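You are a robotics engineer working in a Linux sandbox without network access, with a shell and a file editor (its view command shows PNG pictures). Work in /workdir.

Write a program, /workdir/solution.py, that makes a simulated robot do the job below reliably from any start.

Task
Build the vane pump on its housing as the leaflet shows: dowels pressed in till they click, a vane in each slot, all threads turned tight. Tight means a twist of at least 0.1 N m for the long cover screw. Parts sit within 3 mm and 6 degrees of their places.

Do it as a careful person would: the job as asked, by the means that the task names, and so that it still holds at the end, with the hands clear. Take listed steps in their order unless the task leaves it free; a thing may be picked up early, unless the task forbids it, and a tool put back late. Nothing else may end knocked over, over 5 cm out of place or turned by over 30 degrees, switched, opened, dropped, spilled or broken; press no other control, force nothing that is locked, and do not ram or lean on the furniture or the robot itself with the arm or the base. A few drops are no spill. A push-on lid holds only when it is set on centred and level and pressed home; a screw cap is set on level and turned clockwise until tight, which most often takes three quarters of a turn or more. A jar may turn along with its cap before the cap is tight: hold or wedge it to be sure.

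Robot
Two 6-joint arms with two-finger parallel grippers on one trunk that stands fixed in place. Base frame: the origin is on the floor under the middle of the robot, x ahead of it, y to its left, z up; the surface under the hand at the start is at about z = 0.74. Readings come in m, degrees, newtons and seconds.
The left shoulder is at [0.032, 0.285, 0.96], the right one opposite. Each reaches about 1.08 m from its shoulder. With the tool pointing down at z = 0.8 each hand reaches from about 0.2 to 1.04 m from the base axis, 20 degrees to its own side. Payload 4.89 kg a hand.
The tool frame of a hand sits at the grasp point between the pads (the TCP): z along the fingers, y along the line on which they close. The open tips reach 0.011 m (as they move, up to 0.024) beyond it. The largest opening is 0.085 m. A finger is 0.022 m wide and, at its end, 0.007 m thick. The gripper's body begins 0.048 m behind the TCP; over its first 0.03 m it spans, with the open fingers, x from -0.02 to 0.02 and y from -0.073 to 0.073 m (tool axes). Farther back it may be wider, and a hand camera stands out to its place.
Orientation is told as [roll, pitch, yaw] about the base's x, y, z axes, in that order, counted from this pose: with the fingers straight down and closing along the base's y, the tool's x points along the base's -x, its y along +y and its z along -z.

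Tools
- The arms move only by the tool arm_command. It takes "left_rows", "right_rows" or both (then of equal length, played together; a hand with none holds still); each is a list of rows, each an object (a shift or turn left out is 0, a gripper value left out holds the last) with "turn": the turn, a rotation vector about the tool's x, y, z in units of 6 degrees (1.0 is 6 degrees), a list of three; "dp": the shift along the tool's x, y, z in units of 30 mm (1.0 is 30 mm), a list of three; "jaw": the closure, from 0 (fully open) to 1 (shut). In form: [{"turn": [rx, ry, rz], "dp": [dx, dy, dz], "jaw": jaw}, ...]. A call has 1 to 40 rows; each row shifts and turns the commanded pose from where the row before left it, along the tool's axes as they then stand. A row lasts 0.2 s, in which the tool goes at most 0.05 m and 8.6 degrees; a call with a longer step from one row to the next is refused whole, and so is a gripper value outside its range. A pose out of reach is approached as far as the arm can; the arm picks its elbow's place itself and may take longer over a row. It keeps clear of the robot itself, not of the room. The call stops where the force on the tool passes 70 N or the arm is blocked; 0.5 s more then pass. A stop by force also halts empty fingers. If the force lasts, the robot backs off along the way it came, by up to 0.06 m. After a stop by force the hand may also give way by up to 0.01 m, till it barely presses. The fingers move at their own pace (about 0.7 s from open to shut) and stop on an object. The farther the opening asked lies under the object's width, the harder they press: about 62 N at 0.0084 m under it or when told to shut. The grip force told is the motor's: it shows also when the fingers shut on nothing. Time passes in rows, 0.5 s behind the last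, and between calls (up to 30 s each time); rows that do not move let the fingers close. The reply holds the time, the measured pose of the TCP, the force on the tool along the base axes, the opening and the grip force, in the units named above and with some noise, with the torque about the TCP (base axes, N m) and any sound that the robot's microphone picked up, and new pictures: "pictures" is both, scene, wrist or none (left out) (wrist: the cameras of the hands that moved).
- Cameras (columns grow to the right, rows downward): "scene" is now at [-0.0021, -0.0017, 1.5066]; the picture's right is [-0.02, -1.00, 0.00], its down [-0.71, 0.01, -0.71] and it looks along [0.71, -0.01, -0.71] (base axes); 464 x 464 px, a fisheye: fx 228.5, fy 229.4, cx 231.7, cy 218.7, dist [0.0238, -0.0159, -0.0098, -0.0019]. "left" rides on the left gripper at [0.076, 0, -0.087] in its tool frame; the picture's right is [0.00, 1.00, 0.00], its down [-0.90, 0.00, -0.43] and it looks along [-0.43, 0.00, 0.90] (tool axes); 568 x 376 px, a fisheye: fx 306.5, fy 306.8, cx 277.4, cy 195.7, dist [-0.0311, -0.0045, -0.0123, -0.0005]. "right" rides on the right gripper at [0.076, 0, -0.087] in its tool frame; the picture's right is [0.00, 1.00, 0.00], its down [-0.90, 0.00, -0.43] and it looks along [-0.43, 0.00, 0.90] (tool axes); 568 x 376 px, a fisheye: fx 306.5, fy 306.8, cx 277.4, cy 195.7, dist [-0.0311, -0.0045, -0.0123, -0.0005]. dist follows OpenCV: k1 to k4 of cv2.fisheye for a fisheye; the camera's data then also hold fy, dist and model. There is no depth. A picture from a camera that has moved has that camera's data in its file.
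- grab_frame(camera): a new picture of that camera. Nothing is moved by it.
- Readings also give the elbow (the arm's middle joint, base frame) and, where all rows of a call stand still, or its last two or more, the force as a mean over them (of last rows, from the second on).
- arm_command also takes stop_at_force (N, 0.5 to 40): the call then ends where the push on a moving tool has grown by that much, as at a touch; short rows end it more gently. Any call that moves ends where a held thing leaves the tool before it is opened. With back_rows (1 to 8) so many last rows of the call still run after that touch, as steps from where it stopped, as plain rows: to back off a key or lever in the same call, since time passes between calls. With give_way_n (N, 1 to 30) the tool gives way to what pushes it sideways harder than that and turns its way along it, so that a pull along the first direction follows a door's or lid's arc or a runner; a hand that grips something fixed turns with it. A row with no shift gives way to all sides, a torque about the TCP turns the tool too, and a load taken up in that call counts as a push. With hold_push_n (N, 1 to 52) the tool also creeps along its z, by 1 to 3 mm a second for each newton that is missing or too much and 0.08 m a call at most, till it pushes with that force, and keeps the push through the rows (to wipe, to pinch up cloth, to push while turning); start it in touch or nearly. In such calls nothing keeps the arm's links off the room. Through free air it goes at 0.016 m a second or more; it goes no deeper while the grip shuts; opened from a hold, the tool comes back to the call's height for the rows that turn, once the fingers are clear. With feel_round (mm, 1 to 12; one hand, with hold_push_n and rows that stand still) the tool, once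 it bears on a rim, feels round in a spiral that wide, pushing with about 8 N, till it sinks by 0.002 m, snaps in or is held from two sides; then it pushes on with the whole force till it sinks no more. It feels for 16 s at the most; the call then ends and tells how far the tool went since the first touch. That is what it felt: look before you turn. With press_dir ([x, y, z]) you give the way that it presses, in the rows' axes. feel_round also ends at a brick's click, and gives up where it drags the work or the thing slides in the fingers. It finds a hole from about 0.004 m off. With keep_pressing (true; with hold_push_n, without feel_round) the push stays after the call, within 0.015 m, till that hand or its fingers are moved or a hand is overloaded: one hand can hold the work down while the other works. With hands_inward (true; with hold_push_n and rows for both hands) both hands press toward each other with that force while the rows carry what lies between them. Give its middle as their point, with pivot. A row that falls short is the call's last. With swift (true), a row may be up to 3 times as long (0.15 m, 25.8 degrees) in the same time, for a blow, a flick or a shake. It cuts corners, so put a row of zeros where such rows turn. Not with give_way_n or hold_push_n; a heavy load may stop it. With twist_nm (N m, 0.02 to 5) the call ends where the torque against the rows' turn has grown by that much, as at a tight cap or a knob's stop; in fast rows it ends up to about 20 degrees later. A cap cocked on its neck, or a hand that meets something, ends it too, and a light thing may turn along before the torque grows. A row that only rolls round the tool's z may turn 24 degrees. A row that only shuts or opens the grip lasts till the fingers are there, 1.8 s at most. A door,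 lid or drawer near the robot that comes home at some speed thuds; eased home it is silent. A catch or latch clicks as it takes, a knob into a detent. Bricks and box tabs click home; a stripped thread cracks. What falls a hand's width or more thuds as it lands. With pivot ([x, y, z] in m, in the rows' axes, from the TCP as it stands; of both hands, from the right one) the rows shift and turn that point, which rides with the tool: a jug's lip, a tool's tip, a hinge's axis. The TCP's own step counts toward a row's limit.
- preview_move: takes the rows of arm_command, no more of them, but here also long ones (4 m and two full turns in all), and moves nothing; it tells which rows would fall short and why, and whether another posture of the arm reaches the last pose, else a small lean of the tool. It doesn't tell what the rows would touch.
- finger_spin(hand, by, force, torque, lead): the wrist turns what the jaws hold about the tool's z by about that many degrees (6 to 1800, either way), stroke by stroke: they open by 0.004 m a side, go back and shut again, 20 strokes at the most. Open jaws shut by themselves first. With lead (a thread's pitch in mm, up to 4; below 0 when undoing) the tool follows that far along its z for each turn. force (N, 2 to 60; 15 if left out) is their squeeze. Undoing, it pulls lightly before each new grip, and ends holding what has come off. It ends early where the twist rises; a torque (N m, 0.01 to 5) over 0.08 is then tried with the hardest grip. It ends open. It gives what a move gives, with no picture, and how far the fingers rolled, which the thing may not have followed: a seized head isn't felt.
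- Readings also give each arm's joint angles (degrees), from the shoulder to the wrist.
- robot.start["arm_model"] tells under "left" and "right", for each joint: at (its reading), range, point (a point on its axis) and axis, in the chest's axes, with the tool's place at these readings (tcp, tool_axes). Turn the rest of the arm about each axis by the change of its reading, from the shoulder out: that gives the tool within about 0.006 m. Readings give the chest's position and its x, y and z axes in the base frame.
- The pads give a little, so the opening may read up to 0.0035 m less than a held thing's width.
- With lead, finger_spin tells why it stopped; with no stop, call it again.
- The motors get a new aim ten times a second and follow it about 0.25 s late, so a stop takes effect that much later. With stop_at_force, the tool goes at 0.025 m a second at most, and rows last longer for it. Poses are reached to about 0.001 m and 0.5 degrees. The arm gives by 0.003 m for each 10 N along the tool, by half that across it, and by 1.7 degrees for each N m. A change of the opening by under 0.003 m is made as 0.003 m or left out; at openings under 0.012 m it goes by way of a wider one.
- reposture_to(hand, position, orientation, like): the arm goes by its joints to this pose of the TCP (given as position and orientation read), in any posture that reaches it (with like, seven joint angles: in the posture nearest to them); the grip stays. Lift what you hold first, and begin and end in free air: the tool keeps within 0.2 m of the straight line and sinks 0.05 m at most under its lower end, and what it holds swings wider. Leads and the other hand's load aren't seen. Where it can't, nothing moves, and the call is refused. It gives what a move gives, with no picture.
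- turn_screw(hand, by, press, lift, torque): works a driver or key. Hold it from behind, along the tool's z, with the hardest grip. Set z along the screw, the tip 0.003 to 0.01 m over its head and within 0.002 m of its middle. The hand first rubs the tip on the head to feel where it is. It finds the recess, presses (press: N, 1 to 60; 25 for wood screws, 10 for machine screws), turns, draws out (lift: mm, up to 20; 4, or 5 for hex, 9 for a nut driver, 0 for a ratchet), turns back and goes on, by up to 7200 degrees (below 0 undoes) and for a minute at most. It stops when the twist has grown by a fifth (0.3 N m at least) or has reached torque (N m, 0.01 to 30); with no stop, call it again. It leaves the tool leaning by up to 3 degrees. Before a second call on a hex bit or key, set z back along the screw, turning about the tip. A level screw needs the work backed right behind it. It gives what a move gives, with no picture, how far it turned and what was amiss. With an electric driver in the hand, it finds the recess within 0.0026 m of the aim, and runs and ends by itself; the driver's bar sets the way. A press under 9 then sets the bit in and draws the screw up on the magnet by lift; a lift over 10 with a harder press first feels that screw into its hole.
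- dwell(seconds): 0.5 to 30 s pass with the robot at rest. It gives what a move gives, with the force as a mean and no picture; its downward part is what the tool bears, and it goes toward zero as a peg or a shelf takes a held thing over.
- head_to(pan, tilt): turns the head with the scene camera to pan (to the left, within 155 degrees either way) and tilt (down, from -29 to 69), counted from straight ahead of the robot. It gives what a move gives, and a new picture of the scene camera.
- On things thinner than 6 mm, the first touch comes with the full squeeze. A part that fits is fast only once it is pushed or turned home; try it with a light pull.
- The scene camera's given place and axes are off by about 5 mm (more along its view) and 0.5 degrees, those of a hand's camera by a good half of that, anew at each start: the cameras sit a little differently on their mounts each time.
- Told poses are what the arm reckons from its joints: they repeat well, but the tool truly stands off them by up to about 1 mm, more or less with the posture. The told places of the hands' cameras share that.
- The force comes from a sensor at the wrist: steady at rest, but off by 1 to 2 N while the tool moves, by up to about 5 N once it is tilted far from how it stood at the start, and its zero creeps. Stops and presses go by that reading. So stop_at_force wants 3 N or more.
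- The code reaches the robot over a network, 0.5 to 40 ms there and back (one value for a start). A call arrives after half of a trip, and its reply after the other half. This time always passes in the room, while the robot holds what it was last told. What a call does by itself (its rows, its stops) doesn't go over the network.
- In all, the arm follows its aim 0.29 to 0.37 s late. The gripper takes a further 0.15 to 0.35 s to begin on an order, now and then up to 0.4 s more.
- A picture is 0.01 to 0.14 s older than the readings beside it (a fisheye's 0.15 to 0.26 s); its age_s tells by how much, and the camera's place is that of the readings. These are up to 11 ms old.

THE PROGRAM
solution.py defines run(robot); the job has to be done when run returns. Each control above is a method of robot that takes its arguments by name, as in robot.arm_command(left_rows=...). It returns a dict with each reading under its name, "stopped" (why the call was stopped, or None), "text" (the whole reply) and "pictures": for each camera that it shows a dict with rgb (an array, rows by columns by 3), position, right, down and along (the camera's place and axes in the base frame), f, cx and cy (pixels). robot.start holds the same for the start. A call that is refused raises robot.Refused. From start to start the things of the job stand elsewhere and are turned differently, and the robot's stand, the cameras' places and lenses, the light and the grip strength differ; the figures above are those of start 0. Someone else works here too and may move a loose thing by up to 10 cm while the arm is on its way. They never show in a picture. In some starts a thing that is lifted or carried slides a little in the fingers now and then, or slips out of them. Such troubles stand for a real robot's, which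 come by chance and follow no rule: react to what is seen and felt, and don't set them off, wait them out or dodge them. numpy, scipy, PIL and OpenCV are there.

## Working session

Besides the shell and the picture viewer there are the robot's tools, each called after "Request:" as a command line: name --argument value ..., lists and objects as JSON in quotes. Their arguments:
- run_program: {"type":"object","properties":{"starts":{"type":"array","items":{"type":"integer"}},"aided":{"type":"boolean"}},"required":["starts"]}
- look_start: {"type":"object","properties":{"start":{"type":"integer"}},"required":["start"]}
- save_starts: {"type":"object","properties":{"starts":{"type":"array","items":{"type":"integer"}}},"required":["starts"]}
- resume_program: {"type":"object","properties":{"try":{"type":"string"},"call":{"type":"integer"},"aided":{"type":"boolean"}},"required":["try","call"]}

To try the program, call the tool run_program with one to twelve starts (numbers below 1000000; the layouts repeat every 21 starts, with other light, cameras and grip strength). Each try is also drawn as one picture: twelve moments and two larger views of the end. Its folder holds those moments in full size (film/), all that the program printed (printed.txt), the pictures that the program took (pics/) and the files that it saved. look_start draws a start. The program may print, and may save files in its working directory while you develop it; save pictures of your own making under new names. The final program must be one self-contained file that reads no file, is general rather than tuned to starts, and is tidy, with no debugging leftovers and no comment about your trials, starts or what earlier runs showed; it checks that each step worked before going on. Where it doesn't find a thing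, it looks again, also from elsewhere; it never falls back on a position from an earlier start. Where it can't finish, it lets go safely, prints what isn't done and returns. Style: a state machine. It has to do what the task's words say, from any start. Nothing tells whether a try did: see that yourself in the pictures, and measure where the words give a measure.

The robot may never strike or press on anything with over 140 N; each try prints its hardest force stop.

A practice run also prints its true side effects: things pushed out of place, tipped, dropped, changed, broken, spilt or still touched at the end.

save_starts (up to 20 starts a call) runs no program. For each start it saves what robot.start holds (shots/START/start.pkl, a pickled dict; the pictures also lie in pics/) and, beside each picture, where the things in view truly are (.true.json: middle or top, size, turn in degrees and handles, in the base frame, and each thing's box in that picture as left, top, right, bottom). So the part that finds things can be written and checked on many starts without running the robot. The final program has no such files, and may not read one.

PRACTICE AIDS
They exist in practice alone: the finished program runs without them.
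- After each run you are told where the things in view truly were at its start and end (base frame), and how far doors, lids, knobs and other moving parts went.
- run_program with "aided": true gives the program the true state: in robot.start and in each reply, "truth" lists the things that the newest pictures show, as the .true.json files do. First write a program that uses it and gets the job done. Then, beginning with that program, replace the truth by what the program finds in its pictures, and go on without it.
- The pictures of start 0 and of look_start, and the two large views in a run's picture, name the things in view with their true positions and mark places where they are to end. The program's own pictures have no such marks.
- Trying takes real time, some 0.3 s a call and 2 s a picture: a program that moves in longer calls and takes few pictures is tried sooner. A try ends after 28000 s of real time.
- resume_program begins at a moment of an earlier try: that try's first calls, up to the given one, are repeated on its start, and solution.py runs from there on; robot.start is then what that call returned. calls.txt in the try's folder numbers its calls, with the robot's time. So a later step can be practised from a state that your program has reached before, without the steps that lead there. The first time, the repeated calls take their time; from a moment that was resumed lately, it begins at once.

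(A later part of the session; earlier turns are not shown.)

```bash
cd /workdir; ls; wc -l src/*.py; cat build.py; df -h /workdir | tail -1; nproc; free -g
```

```text
build.py
dev
pics
runs
shots
solution.py
src
src_old1
start0
tools
view
  130 src/a_geometry.py
  146 src/b_shapes.py
  207 src/c_vision.py
  223 src/d_hand.py
  129 src/e_bench.py
   95 src/f_finding.py
  329 src/g_handling.py
  367 src/h_job.py
 1626 total
#!/usr/bin/env python
"""build.py final | dev [snapshot.pkl [state]] [+extra.py]"""
import sys,glob,re,base64,zlib,os
src=''.join(open(f).read() for f in sorted(glob.glob('/workdir/src/[a-y]_*.py')))
args=[a for a in sys.argv[1:] if a[0] not in '+-']
if args[0]=='final':
    src=''.join(l for l in src.splitlines(True) if not l.rstrip().endswith('# dev'))
else:
    src+=open('/workdir/dev/hooks.py').read()
    src+='VERBOSE=%r\n'%('-q' not in sys.argv)
    if len(args)>1:
        m=re.search(r'snap_(\d+)_(\w+)\.pkl',args[1])
        src+='RESUME=(%d,%r,%r)\n'%(int(m[1]),args[2] if len(args)>2 else m[2],base64.b64encode(zlib.compress(open(args[1],'rb').read())).decode())
        print('resume: try',os.path.basename(os.path.dirname(args[1])),'call',int(m[1]))
    else: src+='RESUME=None\n'
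    for a in sys.argv[1:]:
        if a[0]=='+': src+=open(a[1:]).read()
compile(src,'solution.py','exec')
open('/workdir/solution.py','w').write(src)
/dev/vda        252G  5.3G   76G   7% /
2
               total        used        free      shared  buff/cache   available
Mem:               3           0           3           0           0           3
Swap:              0           0           0
```

```bash
cd /workdir; cat src/a_*.py src/b_*.py src/c_*.py
```

```text
"""Builds the vane pump: finds the parts with the hand cameras, stacks them on the housing, tightens the screws.

Lengths are in mm and angles in degrees, in the robot's base frame. A pose is a 4 x 4 matrix. A part's own frame
has its origin in the middle of its underside and its x along its long side.
"""
import contextlib
import itertools
import re
from dataclasses import dataclass, field

import cv2
import numpy as np
from scipy import fft
from scipy.optimize import least_squares, linear_sum_assignment
from scipy.spatial.transform import Rotation

TABLE = 740.0


class Setback(Exception):
    """A step did not work out; the job looks at the bench again and goes on from what it finds."""


# ---------------------------------------------------------------------------------------------------- geometry

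def pose(x=0.0, y=0.0, z=0.0, yaw=0.0, pitch=0.0, roll=0.0):
    m = np.eye(4)
    m[:3, :3] = Rotation.from_euler("xyz", [roll, pitch, yaw], degrees=True).as_matrix()
    m[:3, 3] = x, y, z
    return m


DOWN = pose(pitch=180.0)  # the tool with its fingers straight down, closing along y


def inverse(m):
    out = np.eye(4)
    out[:3, :3] = m[:3, :3].T
    out[:3, 3] = -m[:3, :3].T @ m[:3, 3]
    return out


def carry(m, points):
    return np.asarray(points, float) @ m[:3, :3].T + m[:3, 3]


def shifted(m, shift):
    out = m.copy()
    out[:3, 3] += shift
    return out


def raised(m, height):
    return shifted(m, (0.0, 0.0, height))


def nudged(m, step):
    """The pose after a shift and a turn (six numbers) along its own axes."""
    change = np.eye(4)
    change[:3, :3] = Rotation.from_rotvec(step[3:], degrees=True).as_matrix()
    change[:3, 3] = step[:3]
    return m @ change


def step_between(a, b):
    """The shift and turn, along a's axes, that lead from a to b."""
    change = inverse(a) @ b
    return np.concatenate([change[:3, 3], Rotation.from_matrix(change[:3, :3]).as_rotvec(degrees=True)])


def wrapped(angle, period=360.0):
    return (angle + period / 2) % period - period / 2


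def yaw_of(m):
    return float(np.degrees(np.arctan2(m[1, 0], m[0, 0])))


def lean_of(m):
    return float(np.degrees(np.arccos(min(abs(m[2, 2]), 1.0))))


def apart(a, b):
    """How far two poses lie from each other, seen from above."""
    return float(np.hypot(*(a[:2, 3] - b[:2, 3])))


def size(vector):
    return float(np.linalg.norm(vector))


@dataclass
class Box:
    frame: np.ndarray
    half: np.ndarray

    @staticmethod
    def spanning(xs, ys, zs):
        ends = np.sort(np.array([xs, ys, zs], float))
        return Box(pose(*ends.mean(1)), (ends[:, 1] - ends[:, 0]) / 2)

    def at(self, m):
        return Box(m @ self.frame, self.half)

    def grown(self, margin):
        return Box(self.frame, self.half + margin)

    def hides(self, eye, points, margin=0.0):
        """Which of the points the box hides from the eye."""
        to_box = inverse(self.frame)
        start = carry(to_box, eye)
        way = carry(to_box, points) - start
        way[np.abs(way) < 1e-9] = 1e-9
        half = self.half + margin
        a, b = (-half - start) / way, (half - start) / way
        enter, leave = np.minimum(a, b).max(-1), np.maximum(a, b).min(-1)
        return (enter < leave) & (leave > 0) & (enter < 1)

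    def distance(self, points):
        """From the box's surface; below zero inside it."""
        q = np.abs(carry(inverse(self.frame), points)) - self.half
        return np.linalg.norm(np.maximum(q, 0), axis=-1) + np.minimum(q.max(-1), 0)

    def lattice(self, spacing):
        axes = [np.linspace(-h, h, int(np.ceil(2 * h / spacing)) + 1) for h in self.half]
        return carry(self.frame, np.stack(np.meshgrid(*axes), -1).reshape(-1, 3))


def block(length, width, bottom, top, x=0.0, y=0.0):
    return Box.spanning((x - length / 2, x + length / 2), (y - width / 2, y + width / 2), (bottom, top))


# ------------------------------------------------------------------------------------------- shapes of the things
# An edge is a list of rows (x, y, z, tx, ty, tz): points with the edge's direction there.

def arc(x, y, z, radius, first=0.0, last=360.0, radius_y=None, spacing=2.5):
    radius_y = radius_y or radius
    count = max(int(np.radians(last - first) * radius / spacing), int((last - first) / 26), 2)
    a = np.radians(first + (last - first) * (np.arange(count) + 0.5) / count)
    along = np.stack([-radius * np.sin(a), radius_y * np.cos(a), 0 * a], 1)
    points = np.stack([x + radius * np.cos(a), y + radius_y * np.sin(a), z + 0 * a], 1)
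    return np.hstack([points, along / np.linalg.norm(along, axis=1, keepdims=True)])


def line(a, b, spacing=3.0):
    a, b = np.array(a, float), np.array(b, float)
    count = max(int(size(b - a) / spacing), 2)
    points = a + (b - a) * ((np.arange(count) + 0.5) / count)[:, None]
    return np.hstack([points, np.tile((b - a) / size(b - a), (count, 1))])


def edges_at(m, edges):
    return np.hstack([carry(m, edges[:, :3]), edges[:, 3:] @ m[:3, :3].T])


def all_round(edges, times):
    return np.vstack([edges_at(pose(yaw=360 * i / times), edges) for i in range(times)])


def outline(length, width, z, corner, spacing=3.0):
    a, b = length / 2, width / 2
    half = [line((a, corner - b, z), (a, b - corner, z), spacing), line((a - corner, b, z), (corner - a, b, z), spacing)]
    if corner > 3:
        half += [arc(a - corner, b - corner, z, corner, 0, 90), arc(corner - a, b - corner, z, corner, 90, 180)]
    return all_round(np.vstack(half), 2)


DOWEL_HOLES = ((34.0, -16.0), (-34.0, 16.0))
SCREW_HOLES = ((37.0, 4.0), (-37.0, -4.0))


def face(z, dowel_radius, screw_radius, length=91.6, width=57.6):
    """What all the stacked parts have in common: the outline and the four holes."""
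    return np.vstack([outline(length, width, z, 15.0)] + [arc(x, y, z, dowel_radius) for x, y in DOWEL_HOLES]
                     + [arc(x, y, z, screw_radius) for x, y in SCREW_HOLES])


def ports(z):
    return all_round(np.vstack([arc(0, 0, z, 17.0, 28, 62), arc(0, 0, z, 22.0, 28, 62)]), 4)


def rotor_face(z):
    sides = [line((9.0, y, z), (20.0, y, z), 1.5) for y in (-2.85, 2.85)]
    return all_round(np.vstack(sides + [arc(0, 0, z, 20.8, 11, 49, spacing=2.0)]), 6)


def cuboid(length, width, top, bottom):
    uprights = [line((x, y, bottom), (x, y, top), 1.5)
                for x in (-length / 2, length / 2) for y in (-width / 2, width / 2)]
    return np.vstack(uprights + [outline(length, width, bottom, 0.3, 1.0)])


@dataclass
class Rod:
    """An upright cylinder on a shape's axis. Its outline depends on where it is seen from."""
    radius: float
    bottom: float
    top: float
    foot: bool = False  # whether its lower rim stands out
    crown: bool = False  # whether its upper rim does

    def outline(self, eye):
        toward = np.degrees(np.arctan2(eye[1], eye[0]))
        spread = np.degrees(np.arccos(min(self.radius / (np.hypot(eye[0], eye[1]) + 1e-9), 1.0)))
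        edges = [edges_at(pose(yaw=toward + turn), line((self.radius, 0, self.bottom), (self.radius, 0, self.top), 2.0))
                 for turn in (-spread, spread)]
        if self.foot:
            edges.append(arc(0, 0, self.bottom, self.radius, toward - 80, toward + 80, spacing=1.2))
        if self.crown:
            edges.append(arc(0, 0, self.top, self.radius, toward + 100, toward + 260, spacing=1.2))
        return np.vstack(edges)


@dataclass(eq=False)
class Shape:
    name: str
    face: np.ndarray  # the edges in the plane by which it is searched for
    solids: list  # boxes that hold all of it
    period: float = 180.0  # it looks the same after this turn; 0 if it is round
    more: list = field(default_factory=list)  # edges in other planes
    rods: list = field(default_factory=list)
    cores: list = field(default_factory=list)  # boxes inside it that hide some of its own edges

    def __post_init__(self):
        self.edges = np.vstack([self.face] + self.more)
        self.radius = float(np.hypot(self.edges[:, 0], self.edges[:, 1]).max())
        self.height = max(box.frame[2, 3] + box.half[2] for box in self.solids)

    def seen_from(self, eye):
        return np.vstack([self.edges] + [rod.outline(eye) for rod in self.rods])


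def turned_alike(shape, m):
    """All the poses in which the shape looks the same."""
    return [m @ pose(yaw=yaw) for yaw in np.arange(0, 360, shape.period or 15.0)]


def rounded_core(bottom, top):
    return [block(91, 36, bottom, top - 0.3), block(83, 49, bottom, top - 0.3), block(70, 57, bottom, top - 0.3)]


def round_solid(radius, bottom, top):
    return [block(2 * radius, 1.16 * radius, bottom, top).at(pose(yaw=yaw)) for yaw in (0, 60, 120)]


def round_core(radius, bottom, top):
    return [block(1.8 * radius, 0.8 * radius, bottom, top - 0.3).at(pose(yaw=yaw)) for yaw in (0, 45, 90, 135)]


FLANGE = [outline(124, 80, 7, 8.0, 4.0)] + [arc(x, y, 7, 3.15) for x in (-54, 54) for y in (-32, 32)]
HOUSING = Shape("housing", np.vstack([face(34, 3.15, 2.95, 92, 58), ports(34), arc(0, 0, 34, 12.25)]),
                [block(124, 80, 0, 7), block(92, 58, 0, 34), block(131, 26, 7, 33)], more=FLANGE,
                cores=rounded_core(7, 34) + [block(131, 24, 8, 31)])
PLATE = Shape("port plate", np.vstack([face(8, 4.3, 3.4), ports(8), arc(0, 0, 8, 6.45)]), [block(92, 58, 0, 8)])
RING = Shape("cam ring", np.vstack([face(20, 4.3, 3.4), arc(0, 0, 20, 26.1, radius_y=21.65)]), [block(92, 58, 0, 20)])
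COVER = Shape("cover", face(10, 4.3, 3.4), [block(92, 58, 0, 10), block(30, 30, 0, 24)],
              more=[arc(0, 0, 24, 14.0)], cores=round_core(14, 10, 24))
ROTOR = Shape("rotor", rotor_face(38.7), [block(42, 42, 19, 38.7)] + round_solid(6, 0, 51), period=60.0,
              more=[arc(0, 0, 51, 4.83)], cores=round_core(6, 38.7, 50))
SEAL = Shape("lip seal", np.vstack([arc(0, 0, 8, r, spacing=2.0) for r in (7.0, 10.3)]), [block(24, 24, 0, 8)], period=0.0)
DOWEL = Shape("dowel", arc(0, 0, 46, 2.7, spacing=1.0), round_solid(4, 0, 46), period=0.0,
              rods=[Rod(4.0, 10.0, 44.7, foot=True), Rod(3.0, 0.5, 5.0, foot=True)])
VANE = Shape("vane", outline(12, 5, 20, 0.3, 1.0), [block(12, 5, 0, 20)], more=[cuboid(12, 5, 20, 0)],
             cores=[block(11.6, 4.6, 0.2, 19.8)])
SCREW = Shape("screw", arc(0, 0, 48, 5.25, spacing=1.0), [block(11, 11, 45, 49), block(6, 6, 0, 49)], period=0.0,
              rods=[Rod(2.7, 0.5, 42.0, foot=True)], cores=round_core(4.5, 45, 47.5))
DOWEL_RACK = Shape("dowel rack", outline(124, 48, 23, 4.0), [block(124, 48, 0, 23)])
VANE_RACK = Shape("vane rack", outline(116, 72, 12, 4.0), [block(116, 72, 0, 12)])
SCREW_RACK = Shape("screw rack", outline(73, 28.5, 32, 4.5), [block(73, 29, 0, 32)])
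STAND = Shape("driver's stand", np.vstack([outline(105, 70, 70, 1.0), arc(0, 0, 70, 5.0)]), [block(105, 70, 0, 70)])
CROSS = [line((1.5, y, 220), (5.25, y, 220), 1.0) for y in (-1.4, 1.4)] + [line((5.25, -1.4, 220), (5.25, 1.4, 220), 1.4)]
LABEL = ([line((-20.6, y, 127), (-20.6, y, 189), 4.0) for y in (-13, 13)]
         + [line((-20.6, -13, z), (-20.6, 13, z)) for z in (125.5, 190.5)])
DRIVER = Shape("driver", all_round(np.vstack(CROSS), 4),
               [block(42, 42, 86, 220), block(16, 60, 94, 110), block(16, 16, 64, 86), block(6, 6, 0, 64)], period=360.0,
               more=LABEL, rods=[Rod(3.0, 8.0, 40.0)], cores=[block(40, 40, 116, 217)])


# ------------------------------------------------------------------------------------------------------ vision

def told_place(picture):
    u, _, vt = np.linalg.svd(np.array([picture["right"], picture["down"], picture["along"]], float).T)
    m = pose(*1000 * np.asarray(picture["position"]))
    m[:3, :3] = u @ vt
    return m


class View:
    """One picture of a hand camera. `mount` corrects the camera's told place; `screens` are boxes in its way."""

    def __init__(self, picture, told, mount, screens):
        self.rgb = picture["rgb"].astype(np.float32)
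        self.told = told
        self.focal = np.array([picture["f"], picture["fy"]])
        self.centre = np.array([picture["cx"], picture["cy"]])
        self.dist = picture["dist"]
        self.mount = mount
        self.screens = screens

    @property
    def frame(self):
        return nudged(self.told, self.mount)

    def pixels(self, points, frame=None):
        q = carry(inverse(self.frame if frame is None else frame), points)
        off_axis = np.hypot(q[..., 0], q[..., 1]) + 1e-9
        t = np.minimum(np.arctan2(off_axis, q[..., 2]), 1.3)
        k, t2 = self.dist, t * t
        bent = t * (1 + t2 * (k[0] + t2 * (k[1] + t2 * (k[2] + t2 * k[3]))))
        return q[..., :2] * (bent / off_axis)[..., None] * self.focal + self.centre

    def sees(self, points, boxes=(), border=6):
        uv = self.pixels(points)
        height, width = self.rgb.shape[:2]
        seen = (uv > border).all(-1) & (uv[..., 0] < width - border) & (uv[..., 1] < height - border)
        seen &= np.linalg.norm((uv - self.centre) / self.focal, axis=-1) < 0.93
        eye = self.frame[:3, 3]
        for box in itertools.chain(self.screens, boxes):
            seen &= ~box.hides(eye, points)
        return seen

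    def colours(self, uv):
        table = uv.astype(np.float32).reshape(len(uv), -1, 2)
        colours = cv2.remap(self.rgb, table, None, cv2.INTER_CUBIC, borderMode=cv2.BORDER_REPLICATE)
        return colours.reshape(*uv.shape[:-1], 3).clip(0)

    def plan(self, grid):
        """The picture laid onto a grid of points, and which of them it shows."""
        coarse = self.sees(grid[::3, ::3]).astype(np.uint8)
        seen = cv2.resize(cv2.erode(coarse, np.ones((3, 3))), grid.shape[1::-1], interpolation=cv2.INTER_NEAREST)
        return self.colours(self.pixels(grid)), seen > 0

    def trace(self, edges, reach):
        """Looks across each edge point for the strongest step of colour: its pixel, the normal, found or not."""
        uv = self.pixels(edges[:, :3])
        along = self.pixels(edges[:, :3] + 0.1 * edges[:, 3:]) - uv
        along /= np.linalg.norm(along, axis=1, keepdims=True) + 1e-9
        normal = np.stack([-along[:, 1], along[:, 0]], 1)
        offsets = np.arange(-reach - 1, reach + 1.01, 0.25)
        across = uv[:, None] + offsets[:, None] * normal[:, None]
        profile = sum(self.colours(across + side * along[:, None]) for side in (-0.7, 0.0, 0.7)) / 3
        step = np.linalg.norm(profile[:, 6:] - profile[:, :-6], axis=2)
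        offsets = offsets[3:-3]
        best = np.argmax(step[:, 1:-1] * (1 - 0.3 * (offsets[1:-1] / reach) ** 2), 1) + 1
        before, peak, after = (step[np.arange(len(best)), best + i] for i in (-1, 0, 1))
        found = (peak >= 0.98 * np.maximum(before, after)) & (peak > 18) & (best > 1) & (best < len(offsets) - 2)
        fine = np.clip(0.5 * (before - after) / np.minimum(before - 2 * peak + after, -1e-6), -1, 1)
        return uv + (offsets[best] + 0.25 * fine)[:, None] * normal, normal, found


@dataclass
class Match:
    pose: np.ndarray
    support: float  # the share of the edge points in view that the pictures confirm
    seen: float  # the share of the edge points that the best picture has in view


ON_TABLE = (30.0, 30.0, 0.3, 0.05, 0.05, 30.0)  # how far a fit may move a thing along and about its axes
MOUNT_PLAY = np.array([3.0, 3.0, 4.0, 0.4, 0.4, 0.4])


def fit(views, shape, guess, play=ON_TABLE, reaches=(5, 3, 2, 1.5), boxes=(), pivot=np.eye(4), calibrate=False):
    """Moves the shape about `pivot` till its edges lie on the pictures'; with `calibrate`, the camera's mount too."""
    mount = views[0].mount
    spread = np.concatenate([play, MOUNT_PLAY] if calibrate else [play])
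    unknown = np.concatenate([np.zeros(6), mount])[:len(spread)]
    start, back = guess @ pivot, inverse(pivot)

    def misses(x, traces):
        m = nudged(start, x[:6]) @ back
        return np.concatenate([
            ((view.pixels(carry(m, points), nudged(view.told, x[6:]) if calibrate else None) - uv) * normal).sum(1)
            for view, points, uv, normal in traces])

    for reach in reaches:
        m = nudged(start, unknown[:6]) @ back
        cores = [core.at(m) for core in shape.cores] + list(boxes)
        traces, in_view, seen_best = [], 0, 0.0
        for view in views:
            own = shape.seen_from(carry(inverse(m), view.frame[:3, 3]))
            edges = edges_at(m, own)
            seen = view.sees(edges[:, :3], cores)
            if seen.sum() >= 6:
                uv, normal, found = view.trace(edges[seen], reach)
                traces.append((view, own[seen][found, :3], uv[found], normal[found]))
                in_view, seen_best = in_view + seen.sum(), max(seen_best, seen.mean())
        if sum(len(trace[1]) for trace in traces) < 6:
            return Match(guess, 0.0, seen_best)
        miss = misses(unknown, traces)
        slopes = np.stack([(misses(unknown + 0.01 * e, traces) - miss) / 0.01 for e in np.eye(len(spread))], 1)
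        change = np.zeros(len(spread))
        for _ in range(6):
            weight = 1 / (1 + ((miss + slopes @ change) / (0.3 * reach)) ** 2) ** 2
            normal_matrix = slopes.T @ (slopes * weight[:, None]) + np.diag(spread ** -2.0)
            change = -np.linalg.solve(normal_matrix, slopes.T @ (weight * miss) + unknown / spread ** 2)
        unknown = unknown + change
        if calibrate:
            mount[:] = unknown[6:]
    m = nudged(start, unknown[:6]) @ back
    if not shape.period:
        m = m @ pose(yaw=-step_between(guess, m)[5])
    return Match(m, (np.abs(miss + slopes @ change) < 0.7).sum() / in_view, seen_best)


def plan_grid(xs, ys, z, cell):
    x, y = np.meshgrid(np.arange(*xs, cell), np.arange(*ys, cell), indexing="ij")
    return np.stack([x, y, np.full_like(x, z)], -1)


def edge_field(views, grid):
    """Per grid point, the direction of the edge that the views agree on, as a complex number of twice its angle."""
    total, weights = 0.0, 1e-9
    for view in views:
        image, seen = view.plan(grid)
        gx, gy = (cv2.Scharr(image, cv2.CV_32F, *order) / 32 for order in ((0, 1), (1, 0)))
        doubled = (gx * gx - gy * gy).sum(-1) + 2j * (gx * gy).sum(-1)
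        offset = view.frame[:3, 3] - grid
        weight = seen * (100 * offset[..., 2] / (offset ** 2).sum(-1)) ** 2
        total = total + weight * doubled / (np.abs(doubled) + 200)
        weights = weights + weight
    return (total / weights).astype(np.complex64)


def search(views, shape, xs, ys, base=TABLE, cell=1.5, count=4):
    """The likeliest poses of a level shape whose middle lies in the given ranges, each with its score."""
    pad = shape.radius + 5
    level, planes = shape.edges[shape.edges[:, 5] == 0], []
    for z in np.unique(level[:, 2]):
        grid = plan_grid((xs[0] - pad, xs[1] + pad), (ys[0] - pad, ys[1] + pad), base + z, cell)
        padded = [fft.next_fast_len(n) for n in grid.shape[:2]]
        blur = np.exp(-2 * (0.6 * np.pi) ** 2 * np.add.outer(*(fft.fftfreq(n) ** 2 for n in padded)), dtype=np.float32)
        planes.append((level[level[:, 2] == z], blur * fft.fft2(edge_field(views, grid), padded)))
    turns = max(int(np.radians(shape.period) * shape.radius / (2 * cell)), 1)
    best, best_yaw = np.full(padded, -1.0), np.zeros(padded)
    for yaw in np.arange(turns) * shape.period / turns:
        product = 0
        for edges, spectrum in planes:
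            edges = edges_at(pose(yaw=yaw), edges)
            stencil = np.zeros(padded, np.complex64)
            np.add.at(stencil, tuple(np.round(edges[:, :2].T / cell).astype(int)), -(edges[:, 3] + 1j * edges[:, 4]) ** 2)
            product = product + spectrum * fft.fft2(stencil).conj()
        score = fft.ifft2(product).real / len(level)
        best_yaw[score > best] = yaw
        best = np.maximum(best, score)
    best = best[:grid.shape[0], :grid.shape[1]]
    best[(np.abs(grid[..., :2] - [np.mean(xs), np.mean(ys)]) > [np.ptp(xs) / 2, np.ptp(ys) / 2]).any(-1)] = -1
    guesses = []
    while len(guesses) < count and best.max() > 0.1:
        at = np.unravel_index(best.argmax(), best.shape)
        guesses.append((float(best[at]), pose(*grid[at][:2], base, best_yaw[at])))
        best[np.linalg.norm(grid - grid[at], axis=-1) < 0.6 * shape.radius] = -1
    return guesses


def search_near(views, shape, guess, within):
    """The likeliest pose that close to the guess, turned as little as its symmetry allows."""
    cell = max(min(size(view.frame[:3, 3] - guess[:3, 3]) for view in views) / 300, shape.radius / 50)
    found = search(views, shape, *(guess[i, 3] + np.array([-within, within]) for i in (0, 1)), guess[2, 3], cell, 1)
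    m = found[0][1] if found else guess
    return pose(*m[:3, 3], yaw_of(guess) + (wrapped(yaw_of(m) - yaw_of(guess), shape.period) if shape.period else 0))


def find_mount(views, shape, guess, boxes):
    """Sets the camera's mount so that all views agree on where the standing shape is, and tells where that is."""
    mount, sights = views[0].mount, []
    for view in views:
        match = fit([view], shape, search_near([view], shape, guess, 14.0), play=(5, 5, 6, 1, 1, 3), boxes=boxes)
        points = shape.edges[::6, :3]
        points = points[view.sees(carry(match.pose, points), boxes)]
        if match.support > 0.5:
            sights.append((view, points, view.pixels(carry(match.pose, points))))
    if len(sights) < 4:
        return Match(guess, 0.0, 0.0)

    def misses(x):
        m = nudged(guess, x[:6])
        return np.concatenate([x / np.concatenate([ON_TABLE, MOUNT_PLAY])] + [
            (view.pixels(carry(m, points), nudged(view.told, x[6:])) - uv).ravel() for view, points, uv in sights])

    x = least_squares(misses, np.concatenate([np.zeros(6), mount]), loss="soft_l1").x
    mount[:] = x[6:]
    return fit(views, shape, pose(*nudged(guess, x[:6])[:2, 3], guess[2, 3], yaw_of(guess) + x[5]),
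               play=(5, 5, 0.1, 0.2, 0.2, 5), reaches=(3, 2, 1.5), boxes=boxes, calibrate=True)
```

```bash
cd /workdir; cat src/d_*.py src/e_*.py src/f_*.py
```

```text
# ------------------------------------------------------------------------------------------- the hand and the arm

FULL_OPENING = 85.2
UPPER_ARM, FOREARM = 425.0, 392.0
LONGEST_STRETCH = 808.0  # from the shoulder to the wrist, with the elbow still a little bent


def tip_reach(opening):
    """How far the fingertips stand out beyond the TCP."""
    return -32.5 + float(np.sqrt(57.15 ** 2 - (opening / 2 - 6) ** 2))


def fingers(opening, margin=0.0):
    """The fingers and their links as boxes in the tool's frame."""
    h, tip, m = opening / 2, tip_reach(opening), margin
    parts = []
    for side in (-1, 1):
        parts += [Box.spanning((-11 - m, 11 + m), (side * (h - m), side * (h + 7 + m)), (tip - 38, tip + m)),
                  Box.spanning((-7 - m, 7 + m), (side * h, side * (h + 14 + m)), (tip - 45, tip - 9 + m)),
                  Box.spanning((-19, 19), (side * (h - m), side * (h + 18)), (tip - 70, tip - 47 + m)),
                  Box.spanning((-10, 10), (side * h, side * (h + 35)), (tip - 70, tip - 44 + m)),
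                  Box.spanning((-10, 10), (side * h * 0.6, side * min(h + 52, 73)), (-80, tip - 57))]
    return parts + [Box.spanning((-20, 20), (-40, 40), (-80, -50))]


def hand_balls(opening):
    """The hand as balls (x, y, z, radius) in the tool's frame."""
    h, tip = opening / 2, tip_reach(opening)
    balls = [(80, 0, -100, 30), (45, 0, -112, 26), (0, 0, -110, 44), (0, 0, -150, 44), (0, 0, -195, 44)]
    for side in (-1, 1):
        balls += [(x, side * (h + y), tip - z, 1.5) for x in (-11, -4, 4, 11) for y in (0.5, 7) for z in (0, 9, 22, 36)]
        balls += [(x, side * (h + 14), tip - z, 1.5) for x in (-7, 7) for z in (9, 22, 36)]
        balls += [(0, side * (h + 16), tip - 62, 23), (0, side * min(h + 36, 56), -72, 22), (0, side * 18, -78, 30)]
    return np.array(balls, float)


@dataclass
class Posture:
    """How an arm stands to bring its tool to a pose."""
    stretch: float
    heading: float
    twist: float  # of the last joint
    balls: np.ndarray

    @staticmethod
    def of(side, tool):
        shoulder = np.array([60.0, 420.0 * side, 960.0])
        hand = tool[:3, 3] - 242 * tool[:3, 2]
        x, y, _ = hand - shoulder
        heading = np.arctan2(y, x) + side * np.arcsin(134 / max(np.hypot(x, y), 140))
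        ahead, across = np.array([np.cos(heading), np.sin(heading), 0]), np.array([-np.sin(heading), np.cos(heading), 0])
        link = np.cross(tool[:3, 2], across)
        link /= size(link)
        wrist = hand - 100 * link
        outer = wrist + 127 * side * across
        along, up = (wrist - shoulder) @ ahead, wrist[2] - shoulder[2]
        stretch = float(np.hypot(along, up))
        lift = np.arctan2(up, along) + np.arccos(min((stretch ** 2 + UPPER_ARM ** 2 - FOREARM ** 2)
                                                     / (2 * stretch * UPPER_ARM), 1.0))
        elbow = shoulder + UPPER_ARM * (np.cos(lift) * ahead + (0, 0, np.sin(lift)))
        centres = np.vstack([np.linspace(hand, wrist, 4), np.linspace(wrist, outer, 4), np.linspace(outer, elbow, 10)])
        twist = np.degrees(np.arctan2(-tool[:3, 1] @ link, -tool[:3, 0] @ link))
        return Posture(stretch, float(np.degrees(heading)), float(twist), np.c_[centres, np.full(len(centres), 50.0)])

    @property
    def possible(self):
        return self.stretch < LONGEST_STRETCH and abs(self.twist) < 165


def backed(tool, distance):
    return nudged(tool, (0.0, 0.0, -distance, 0.0, 0.0, 0.0))


class Arm:
    """One arm with its gripper and camera, moved by poses instead of rows."""

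    def __init__(self, robot, hand):
        self.robot, self.hand = robot, hand
        self.side = 1 if hand == "left" else -1
        self.mount = np.zeros(6)  # how the camera sits off its told place
        self.level = 0.0  # how far the told heights lie over the true ones
        self.calibrated = False
        self.held = None
        self.clicks = 0
        self.read(robot.start)
        self.take_aim()
        self.camera = inverse(self.at) @ told_place(robot.start["pictures"][hand])

    def read(self, reply):
        roll, pitch, yaw = reply[f"{self.hand}_orientation"]
        x, y, z = 1000 * np.array(reply[f"{self.hand}_position"])
        self.at = pose(x, y, z - self.level, yaw, pitch, roll) @ DOWN
        self.opening = 1000 * reply[f"{self.hand}_opening"]
        self.force = np.array(reply[f"{self.hand}_contact_force"])
        self.reply = reply

    def take_aim(self):
        """After a stop the arm aims about where it stands; the next landings tell more exactly where."""
        self.aim, self.landings = self.at, 1

    def posture(self, tool):
        return Posture.of(self.side, tool)

    def upright_at(self, m):
        """The tool's easiest pose over that one: pointing down, with the wrist not turned."""
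        over = pose(*m[:2, 3], TABLE + 100)
        return over @ pose(yaw=self.posture(over @ DOWN).heading) @ DOWN

    def stretch_to(self, m):
        return self.posture(pose(*m[:2, 3], TABLE + 100) @ DOWN).stretch

    def between(self, a, b, stride=40.0, turn=7.0):
        """Poses along a straight way, turning the way that keeps the last joint off its stops."""
        tilts, yaws = [], []
        for m in (a, b):
            axis = np.cross((0, 0, -1), m[:3, 2])
            tilts.append(axis / (size(axis) + 1e-12) * np.degrees(np.arccos(np.clip(-m[2, 2], -1, 1))))
            upright = Rotation.from_rotvec(-tilts[-1], degrees=True).as_matrix() @ m[:3, :3] @ DOWN[:3, :3]
            heading = self.posture(m).heading
            yaws.append(heading + wrapped(yaw_of(upright) - heading))
        count = int(max(size(b[:3, 3] - a[:3, 3]) / stride, np.hypot(size(tilts[1] - tilts[0]), yaws[1] - yaws[0]) / turn))
        way = []
        for t in np.linspace(0, 1, count + 2)[1:]:
            m = nudged(pose(*(a[:3, 3] + t * (b[:3, 3] - a[:3, 3]))), (0, 0, 0, *(tilts[0] + t * (tilts[1] - tilts[0]))))
            way.append(m @ pose(yaw=yaws[0] + t * (yaws[1] - yaws[0])) @ DOWN)
        return way

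    def play(self, way, opening=None, **options):
        """Runs through the poses, a row for each. False if the robot stopped on the way."""
        rows = []
        for m in way:
            step = step_between(self.aim, m)
            rows.append({"dp": (step[:3] / 30).tolist(), "turn": (step[3:] / 6).tolist()})
            self.aim = m
        if opening is not None:
            rows[0]["jaw"] = float(np.clip(1 - opening / FULL_OPENING, 0, 1))
        for first in range(0, len(rows), 40):
            if not self.take_note(self.robot.arm_command(**{f"{self.hand}_rows": rows[first:first + 40]}, **options)):
                return False
        return True

    def take_note(self, reply):
        """Reads the reply to a move. False if the move was stopped."""
        self.read(reply)
        self.clicks += len(re.findall(r"heard:.*(?:snap|click)", reply["text"]))
        if reply["stopped"]:
            self.take_aim()
        if self.held and (reply[f"{self.hand}_gripper_force"] < 3 or self.opening < 1):
            lost, self.held = self.held, None
            lost.pose = self.at @ inverse(lost.grip)
            lost.grip, lost.host, lost.strayed = None, None, True
            raise Setback(f"the {lost.shape.name} has left the fingers")
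        return not reply["stopped"]

    def move(self, *stops, opening=None, stride=40.0):
        """Goes through free air by way of the poses."""
        way = []
        for stop in stops:
            way += self.between(way[-1] if way else self.aim, stop, stride) + [stop]
        if not self.play(way + way[-1:] * 2, opening):  # the still rows let the arm come to rest before a picture
            raise Setback(f"the {self.hand} arm was stopped: {self.reply['stopped']}")
        self.landings = 1 if size(self.aim[:3, 3] - self.at[:3, 3]) > 1.5 else self.landings + 1
        self.aim = nudged(self.aim, step_between(self.aim, self.at) / self.landings)

    def settle(self, target, within=0.3, tries=6):
        """Lands on the pose anew till the fingertips, or the foot of what they hold, lie close to their place."""
        tip = inverse(self.held.grip)[:3, 3] if self.held else (0, 0, 25)

        def miss():
            return size((carry(self.at, tip) - carry(target, tip))[:2])

        if size(step_between(self.aim, target)) > 0.3:
            self.move(raised(target, 4.0), target)
        for attempt in range(tries):
            if miss() < within * (1 + attempt / tries):
                break
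            self.move(shifted(target, (2.5 * np.cos(2.4 * attempt), 2.5 * np.sin(2.4 * attempt), 4.0)), target)
        trace(f"   settle {attempt} miss {miss():.2f} {np.round(step_between(target, self.at), 2)}")  # dev

    def feel(self, shift, force=5.0, stride=3.0):
        """Shifts the tool till it touches something. False if it went all the way without."""
        start, landings, way = self.aim, self.landings, np.array(shift) / size(shift)
        if self.play(self.between(start, shifted(start, shift), stride), stop_at_force=force):
            return False
        self.aim, self.landings = shifted(start, way * ((self.at[:3, 3] - start[:3, 3]) @ way)), min(landings, 4)
        return True

    def press(self, force, rows=8, feel_round=None):
        """Pushes down with that force, giving way to the sides or feeling round for a hole, and eases off again."""
        down = (-self.aim[2, :3]).tolist()
        options = {"feel_round": feel_round} if feel_round else {"give_way_n": 2}
        self.play([self.aim] * rows, hold_push_n=force, press_dir=down, **options)
        self.play([self.aim] * 8, hold_push_n=2, press_dir=down, give_way_n=1)
        self.take_aim()

    def push_to_click(self, most=56.0):
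        """Pushes down with the fingertips till a click, or up to the force `most`, and lets up again. The arm bends
        sideways under the load, so each step first makes up for that."""
        start, tip, clicks = self.aim, (0, 0, tip_reach(self.opening)), self.clicks
        touched, unloaded = carry(self.at, tip), self.force
        for _ in range(16):
            step = 0.8 * (touched - carry(self.at, tip)) + 0.1 * (self.force - unloaded)
            step[2] = -3.2
            if not self.play([shifted(self.aim, step / 2)] + [shifted(self.aim, step)] * 3):
                break
            trace(f"      push {np.round(carry(self.at, tip) - touched, 1)} {self.force}")  # dev
            if self.clicks > clicks or self.force[2] > most:
                break
        self.move(raised(start, 3.0), stride=5.0)

    def grip(self, opening):
        self.play([self.aim], opening)

    def correct_level(self, error):
        self.level += error
        self.aim = raised(self.aim, -error)
        self.read(self.reply)

    def look(self):
        picture = self.robot.grab_frame(camera=self.hand)["pictures"][self.hand]
        return View(picture, self.at @ self.camera, self.mount, [box.at(self.at) for box in fingers(self.opening, 1.5)])


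# --------------------------------------------------------------------------------------------------- the bench

BENCH_X, BENCH_Y = (590.0, 1190.0), (-640.0, 640.0)  # where things are searched for
TALLEST = TABLE + 280.0  # anything unknown on the bench is taken to be this high


@dataclass(eq=False)
class Thing:
    shape: Shape
    pose: np.ndarray
    host: "Thing" = None  # the rack or the housing that it belongs in now, if any
    seat: np.ndarray = None  # its pose in the host's frame
    grip: np.ndarray = None  # the tool's pose in its frame, while it is held
    fast: bool = False  # pressed home or turned tight
    strayed: bool = False  # it left the fingers and has not been found again

    @property
    def stands(self):
        return self.grip is None and not self.strayed and (self.host is None or self.host.stands)

    def boxes(self):
        return [box.at(self.pose) for box in self.shape.solids]


class Bench:
    """What is known to stand on the bench, and how far a hand keeps off it."""
    CELL = 5.0

    def __init__(self):
        self.things = []
        self.grid = plan_grid((450.0, 1350.0), (-800.0, 800.0), TABLE, self.CELL)
        self.room = np.full(self.grid.shape[:2], 1000.0)  # the distance to the nearest unknown thing
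        self.top = np.ones(self.grid.shape[:2])  # the distance to the nearest place that is not bench top

    def all(self, shape):
        return [thing for thing in self.things if thing.shape is shape]

    def one(self, shape):
        return next(iter(self.all(shape)), None)

    def riders(self, thing):
        return [other for other in self.things if other.host is thing and other.grip is None]

    def shift(self, thing, m):
        """Notes a standing thing's new pose; what stands in it goes along."""
        thing.pose, thing.strayed = m, False
        for rider in self.riders(thing):
            rider.pose = m @ rider.seat

    def boxes(self, ignore=()):
        return [box for thing in self.things if thing.stands and thing not in ignore for box in thing.boxes()]

    def chart(self, groups):
        """Marks as taken whatever is neither the top's own colour nor a known thing."""
        known = [box.grown(9) for box in self.boxes()]
        bare, other, hidden = (np.zeros(self.grid.shape[:2], bool) for _ in range(3))
        for views in groups:
            colour = top_colour(views)
            for view in views:
                image, seen = view.plan(self.grid)
                behind = np.any([box.hides(view.frame[:3, 3], self.grid) for box in known], 0)
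                bare |= seen & ~behind & is_top(image, colour)
                other |= seen & ~behind & ~is_top(image, colour)
                hidden |= seen & behind
        top = (bare | hidden & ~other).astype(np.uint8)
        top = cv2.morphologyEx(cv2.morphologyEx(top, cv2.MORPH_OPEN, np.ones((3, 3))), cv2.MORPH_CLOSE, np.ones((4, 4)))
        _, labels, stats, _ = cv2.connectedComponentsWithStats(top)
        top = (labels == 1 + stats[1:, cv2.CC_STAT_AREA].argmax()).astype(np.uint8)
        between_sides = (np.cumsum(top, 1) > 0) & (np.cumsum(top[:, ::-1], 1)[:, ::-1] > 0)
        far = self.grid[..., 0] > 1000
        taken = (top == 0) & (np.cumsum(top, 0) > 12) & (between_sides | far)
        taken = cv2.morphologyEx(taken.astype(np.uint8), cv2.MORPH_OPEN, np.ones((4, 4)))
        self.room = self.CELL * cv2.distanceTransform(1 - taken, cv2.DIST_L2, 5)
        self.top = self.CELL * cv2.distanceTransform(top, cv2.DIST_L2, 5)

    def cells(self, points):
        index = np.round((points[..., :2] - self.grid[0, 0, :2]) / self.CELL).astype(int)
        return tuple(np.clip(index[..., i], 0, self.room.shape[i] - 1) for i in (0, 1))

    def spots(self, thing, candidates):
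        """Those of the poses in which the thing would stand free on the top, each with the room round it."""
        room = np.min([self.top] + [box.distance(self.grid + (0, 0, box.frame[2, 3] - TABLE))
                                    for box in self.boxes([thing] + self.riders(thing))], 0)
        points = np.vstack([Box(box.frame, box.half * (1, 1, 0)).lattice(12.0) for box in thing.shape.solids])
        spots = [(float(room[self.cells(carry(m, points))].min()), m) for m in candidates]
        return [spot for spot in spots if spot[0] > 8]

    def clearance(self, balls, ignore=(), floor=TABLE):
        centres, radii = balls[:, :3], balls[:, 3]
        unknown = np.hypot(self.room[self.cells(centres)], np.maximum(centres[:, 2] - TALLEST, 0))
        gaps = [unknown - 5, centres[:, 2] - floor + 1.2] + [box.distance(centres) for box in self.boxes(ignore)]
        return float((np.min(gaps, 0) - radii).min())

    def allows(self, arm, way, opening, ignore=(), margin=0.0, load=(), floor=TABLE):
        """Whether the arm can take all these poses without touching anything; `load` are more balls on the tool."""
        hand = np.vstack([hand_balls(opening), *load])
        balls = []
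        for tool in way:
            posture = arm.posture(tool)
            if not posture.possible:
                return False
            balls += [posture.balls, np.c_[carry(tool, hand[:, :3]), hand[:, 3]]]
        return not balls or self.clearance(np.vstack(balls), ignore, floor) > margin + 10 * (not arm.calibrated)

    def route(self, arm, goal, opening):
        """The stops of a clear way to the pose, or None."""
        start, load = arm.aim, []
        if arm.held:
            points = np.vstack([box.at(inverse(arm.held.grip)).lattice(12.0) for box in arm.held.shape.solids])
            load = [np.c_[points, np.zeros(len(points))]]

        def over(m, height, draw_in):
            toward = np.array([60.0, 420.0 * arm.side, m[2, 3]]) - m[:3, 3]
            return shifted(m, draw_in * toward / size(toward) + (0, 0, max(height - m[2, 3], 0)))

        routes = [[goal]] + [[over(start, height, a), over(goal, height, b), goal]
                             for a, b in ((0, 0), (0, 60), (60, 0), (60, 60), (150, 150))
                             for height in (TABLE + 130, TABLE + 190, TABLE + 270, TABLE + 340)]
        for stops in routes:
            way = [m for a, b in zip([start] + stops, stops) for m in arm.between(a, b, 12.0, 6.0)]
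            inner = [m for m in way if min(size(m[:3, 3] - end[:3, 3]) for end in (start, goal)) > 30]
            middle = [m for m in way if min(apart(m, end) for end in (start, goal)) > 90]
            if (self.allows(arm, way, opening, margin=-1.0, load=load)
                    and self.allows(arm, inner, opening, margin=10.0, load=load)
                    and self.allows(arm, middle, opening, load=load, floor=TABLE + 58)):
                return [b for a, b in zip([start] + stops, stops) if b is goal or size(step_between(a, b)) > 1]
        return None


# ------------------------------------------------------------------------------------------------ finding things

LOOSE = (HOUSING, SEAL, PLATE, RING, ROTOR, COVER)
RACKS = (DOWEL_RACK, VANE_RACK, SCREW_RACK)
STOCK = {  # what each rack holds, and where
    DOWEL_RACK: (DOWEL, [pose(x, 0, 13) for x in (-46, -12)]),
    VANE_RACK: (VANE, [pose(x, y, 4, 90) for y in (20, -20) for x in (40, 0, -40)]),
    SCREW_RACK: (SCREW, [pose(x, 0, 4) for x in (20, -20)]),
    STAND: (DRIVER, [pose(0, 0, 6)]),
}


def hues(colours):
    """The shares of red and of blue, counted from grey."""
    return colours[..., ::2] / (colours.sum(-1, keepdims=True) + 1) - 1 / 3


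def top_colour(views):
    """The colour of the bench top, which fills most of the middle of the work area."""
    grid = plan_grid((680.0, 1000.0), (-400.0, 400.0), TABLE, 5.0)
    return np.median(np.vstack([image[seen] for image, seen in (view.plan(grid) for view in views)]), 0)


def is_top(colours, top):
    alike = np.linalg.norm(hues(colours) - hues(top), axis=-1) < 0.7 * size(hues(top)) + 0.01
    return alike & (colours.sum(-1) > 0.5 * top.sum())


def stands_alone(views, shape, m, top):
    """Near 1 if the bench top shows all round the shape's footprint and nowhere under it."""
    foot = shape.solids[0]
    (a, b), turns = foot.half[:2], np.linspace(0, 2 * np.pi, 40, endpoint=False)
    rim = np.stack([np.cos(turns), np.sin(turns)], 1)
    rim /= ((rim ** 6).sum(1) ** (1 / 6))[:, None]
    shares = []
    for half, z in (((0.75 * a, 0.75 * b), foot.frame[2, 3] + foot.half[2]), ((a + 16, b + 16), 0.0)):
        points = carry(m, np.c_[rim * half, np.full(len(rim), z)])
        seen = np.array([view.sees(points, [box.at(m) for box in shape.solids] if z == 0 else ()) for view in views])
        bare = np.array([is_top(view.colours(view.pixels(points)), top) for view in views]) & seen
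        shares.append((bare.any(0) if z == 0 else bare.sum(0) > seen.sum(0) / 2).sum() / max(seen.any(0).sum(), 1))
    return (1 - 0.5 * shares[0]) * shares[1]


def find_stand(views):
    """The stand is found by the driver in it, the one thing over the bench that is far bluer than the top."""
    blue = max(2 * hues(top_colour(views))[1], 0.11)
    votes = 0.0
    for height in (160, 185, 210):
        grid = plan_grid(BENCH_X, BENCH_Y, TABLE + height, 4.0)
        for image, seen in (view.plan(grid) for view in views):
            votes = votes + seen * np.where((hues(image)[..., 1] > blue) & (image.mean(-1) > 45), 1.0, -1.0)
    votes = cv2.blur(votes, (11, 11))
    x, y, _ = grid[np.unravel_index(votes.argmax(), votes.shape)]
    stands = search(views, STAND, (x - 15, x + 15), (y - 15, y + 15), count=1) if votes.max() > 1.2 else []
    trace(f"   driver votes {votes.max():.1f} at {x:.0f} {y:.0f} {[round(s[0], 2) for s in stands]}")  # dev
    return {STAND: pose(*m[:3, 3], wrapped(yaw_of(m), 180)) for _, m in stands}


def recognise(groups, shapes, xs=BENCH_X, ys=BENCH_Y):
    """Gives each shape the likeliest place, no two the same. `groups` holds the views, a list for each camera."""
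    sites, best = [], {}
    for views in groups:
        top = top_colour(views)
        eyes = [view.frame[1, 3] for view in views]
        near = max(ys[0], min(eyes) - 200), min(ys[1], max(eyes) + 200)
        for row, shape in enumerate(shapes):
            for score, guess in search(views, shape, xs, near, count=5):
                score *= 0.3 + 0.7 * stands_alone(views, shape, guess, top)
                site = next((i for i, other in enumerate(sites) if apart(other, guess) < 30), len(sites))
                if site == len(sites):
                    sites.append(guess)
                if score > best.get((row, site), (0.0,))[0]:
                    best[row, site] = score, guess, views
    scores = np.zeros((len(shapes), len(sites) + len(shapes)))
    for at, (score, _, _) in best.items():
        scores[at] = score
    found = {}
    for at in zip(*linear_sum_assignment(scores, maximize=True)):
        trace(f"   {shapes[at[0]].name}: {scores[at]:.2f} of {np.round(np.sort(scores[at[0]])[::-1][:3], 2)}")  # dev
        if scores[at] > 0.25:
            shape, (_, guess, views) = shapes[at[0]], best[at]
            m = fit(views, shape, guess, play=(5, 5, 3, 0.05, 0.05, 5), reaches=(2, 1.5)).pose
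            found[shape] = pose(*m[:2, 3], TABLE, yaw_of(m))
    return found


def with_socket_ahead(views, rack):
    """The dowel rack's pose, turned so that its wide, dark socket lies on the +x side."""
    def brightness(m):
        point = carry(m, [(32, 0, 23)])
        return np.mean([view.colours(view.pixels(point)) for view in views if view.sees(point)[0]] or [0])

    return min(turned_alike(DOWEL_RACK, rack), key=brightness)
```

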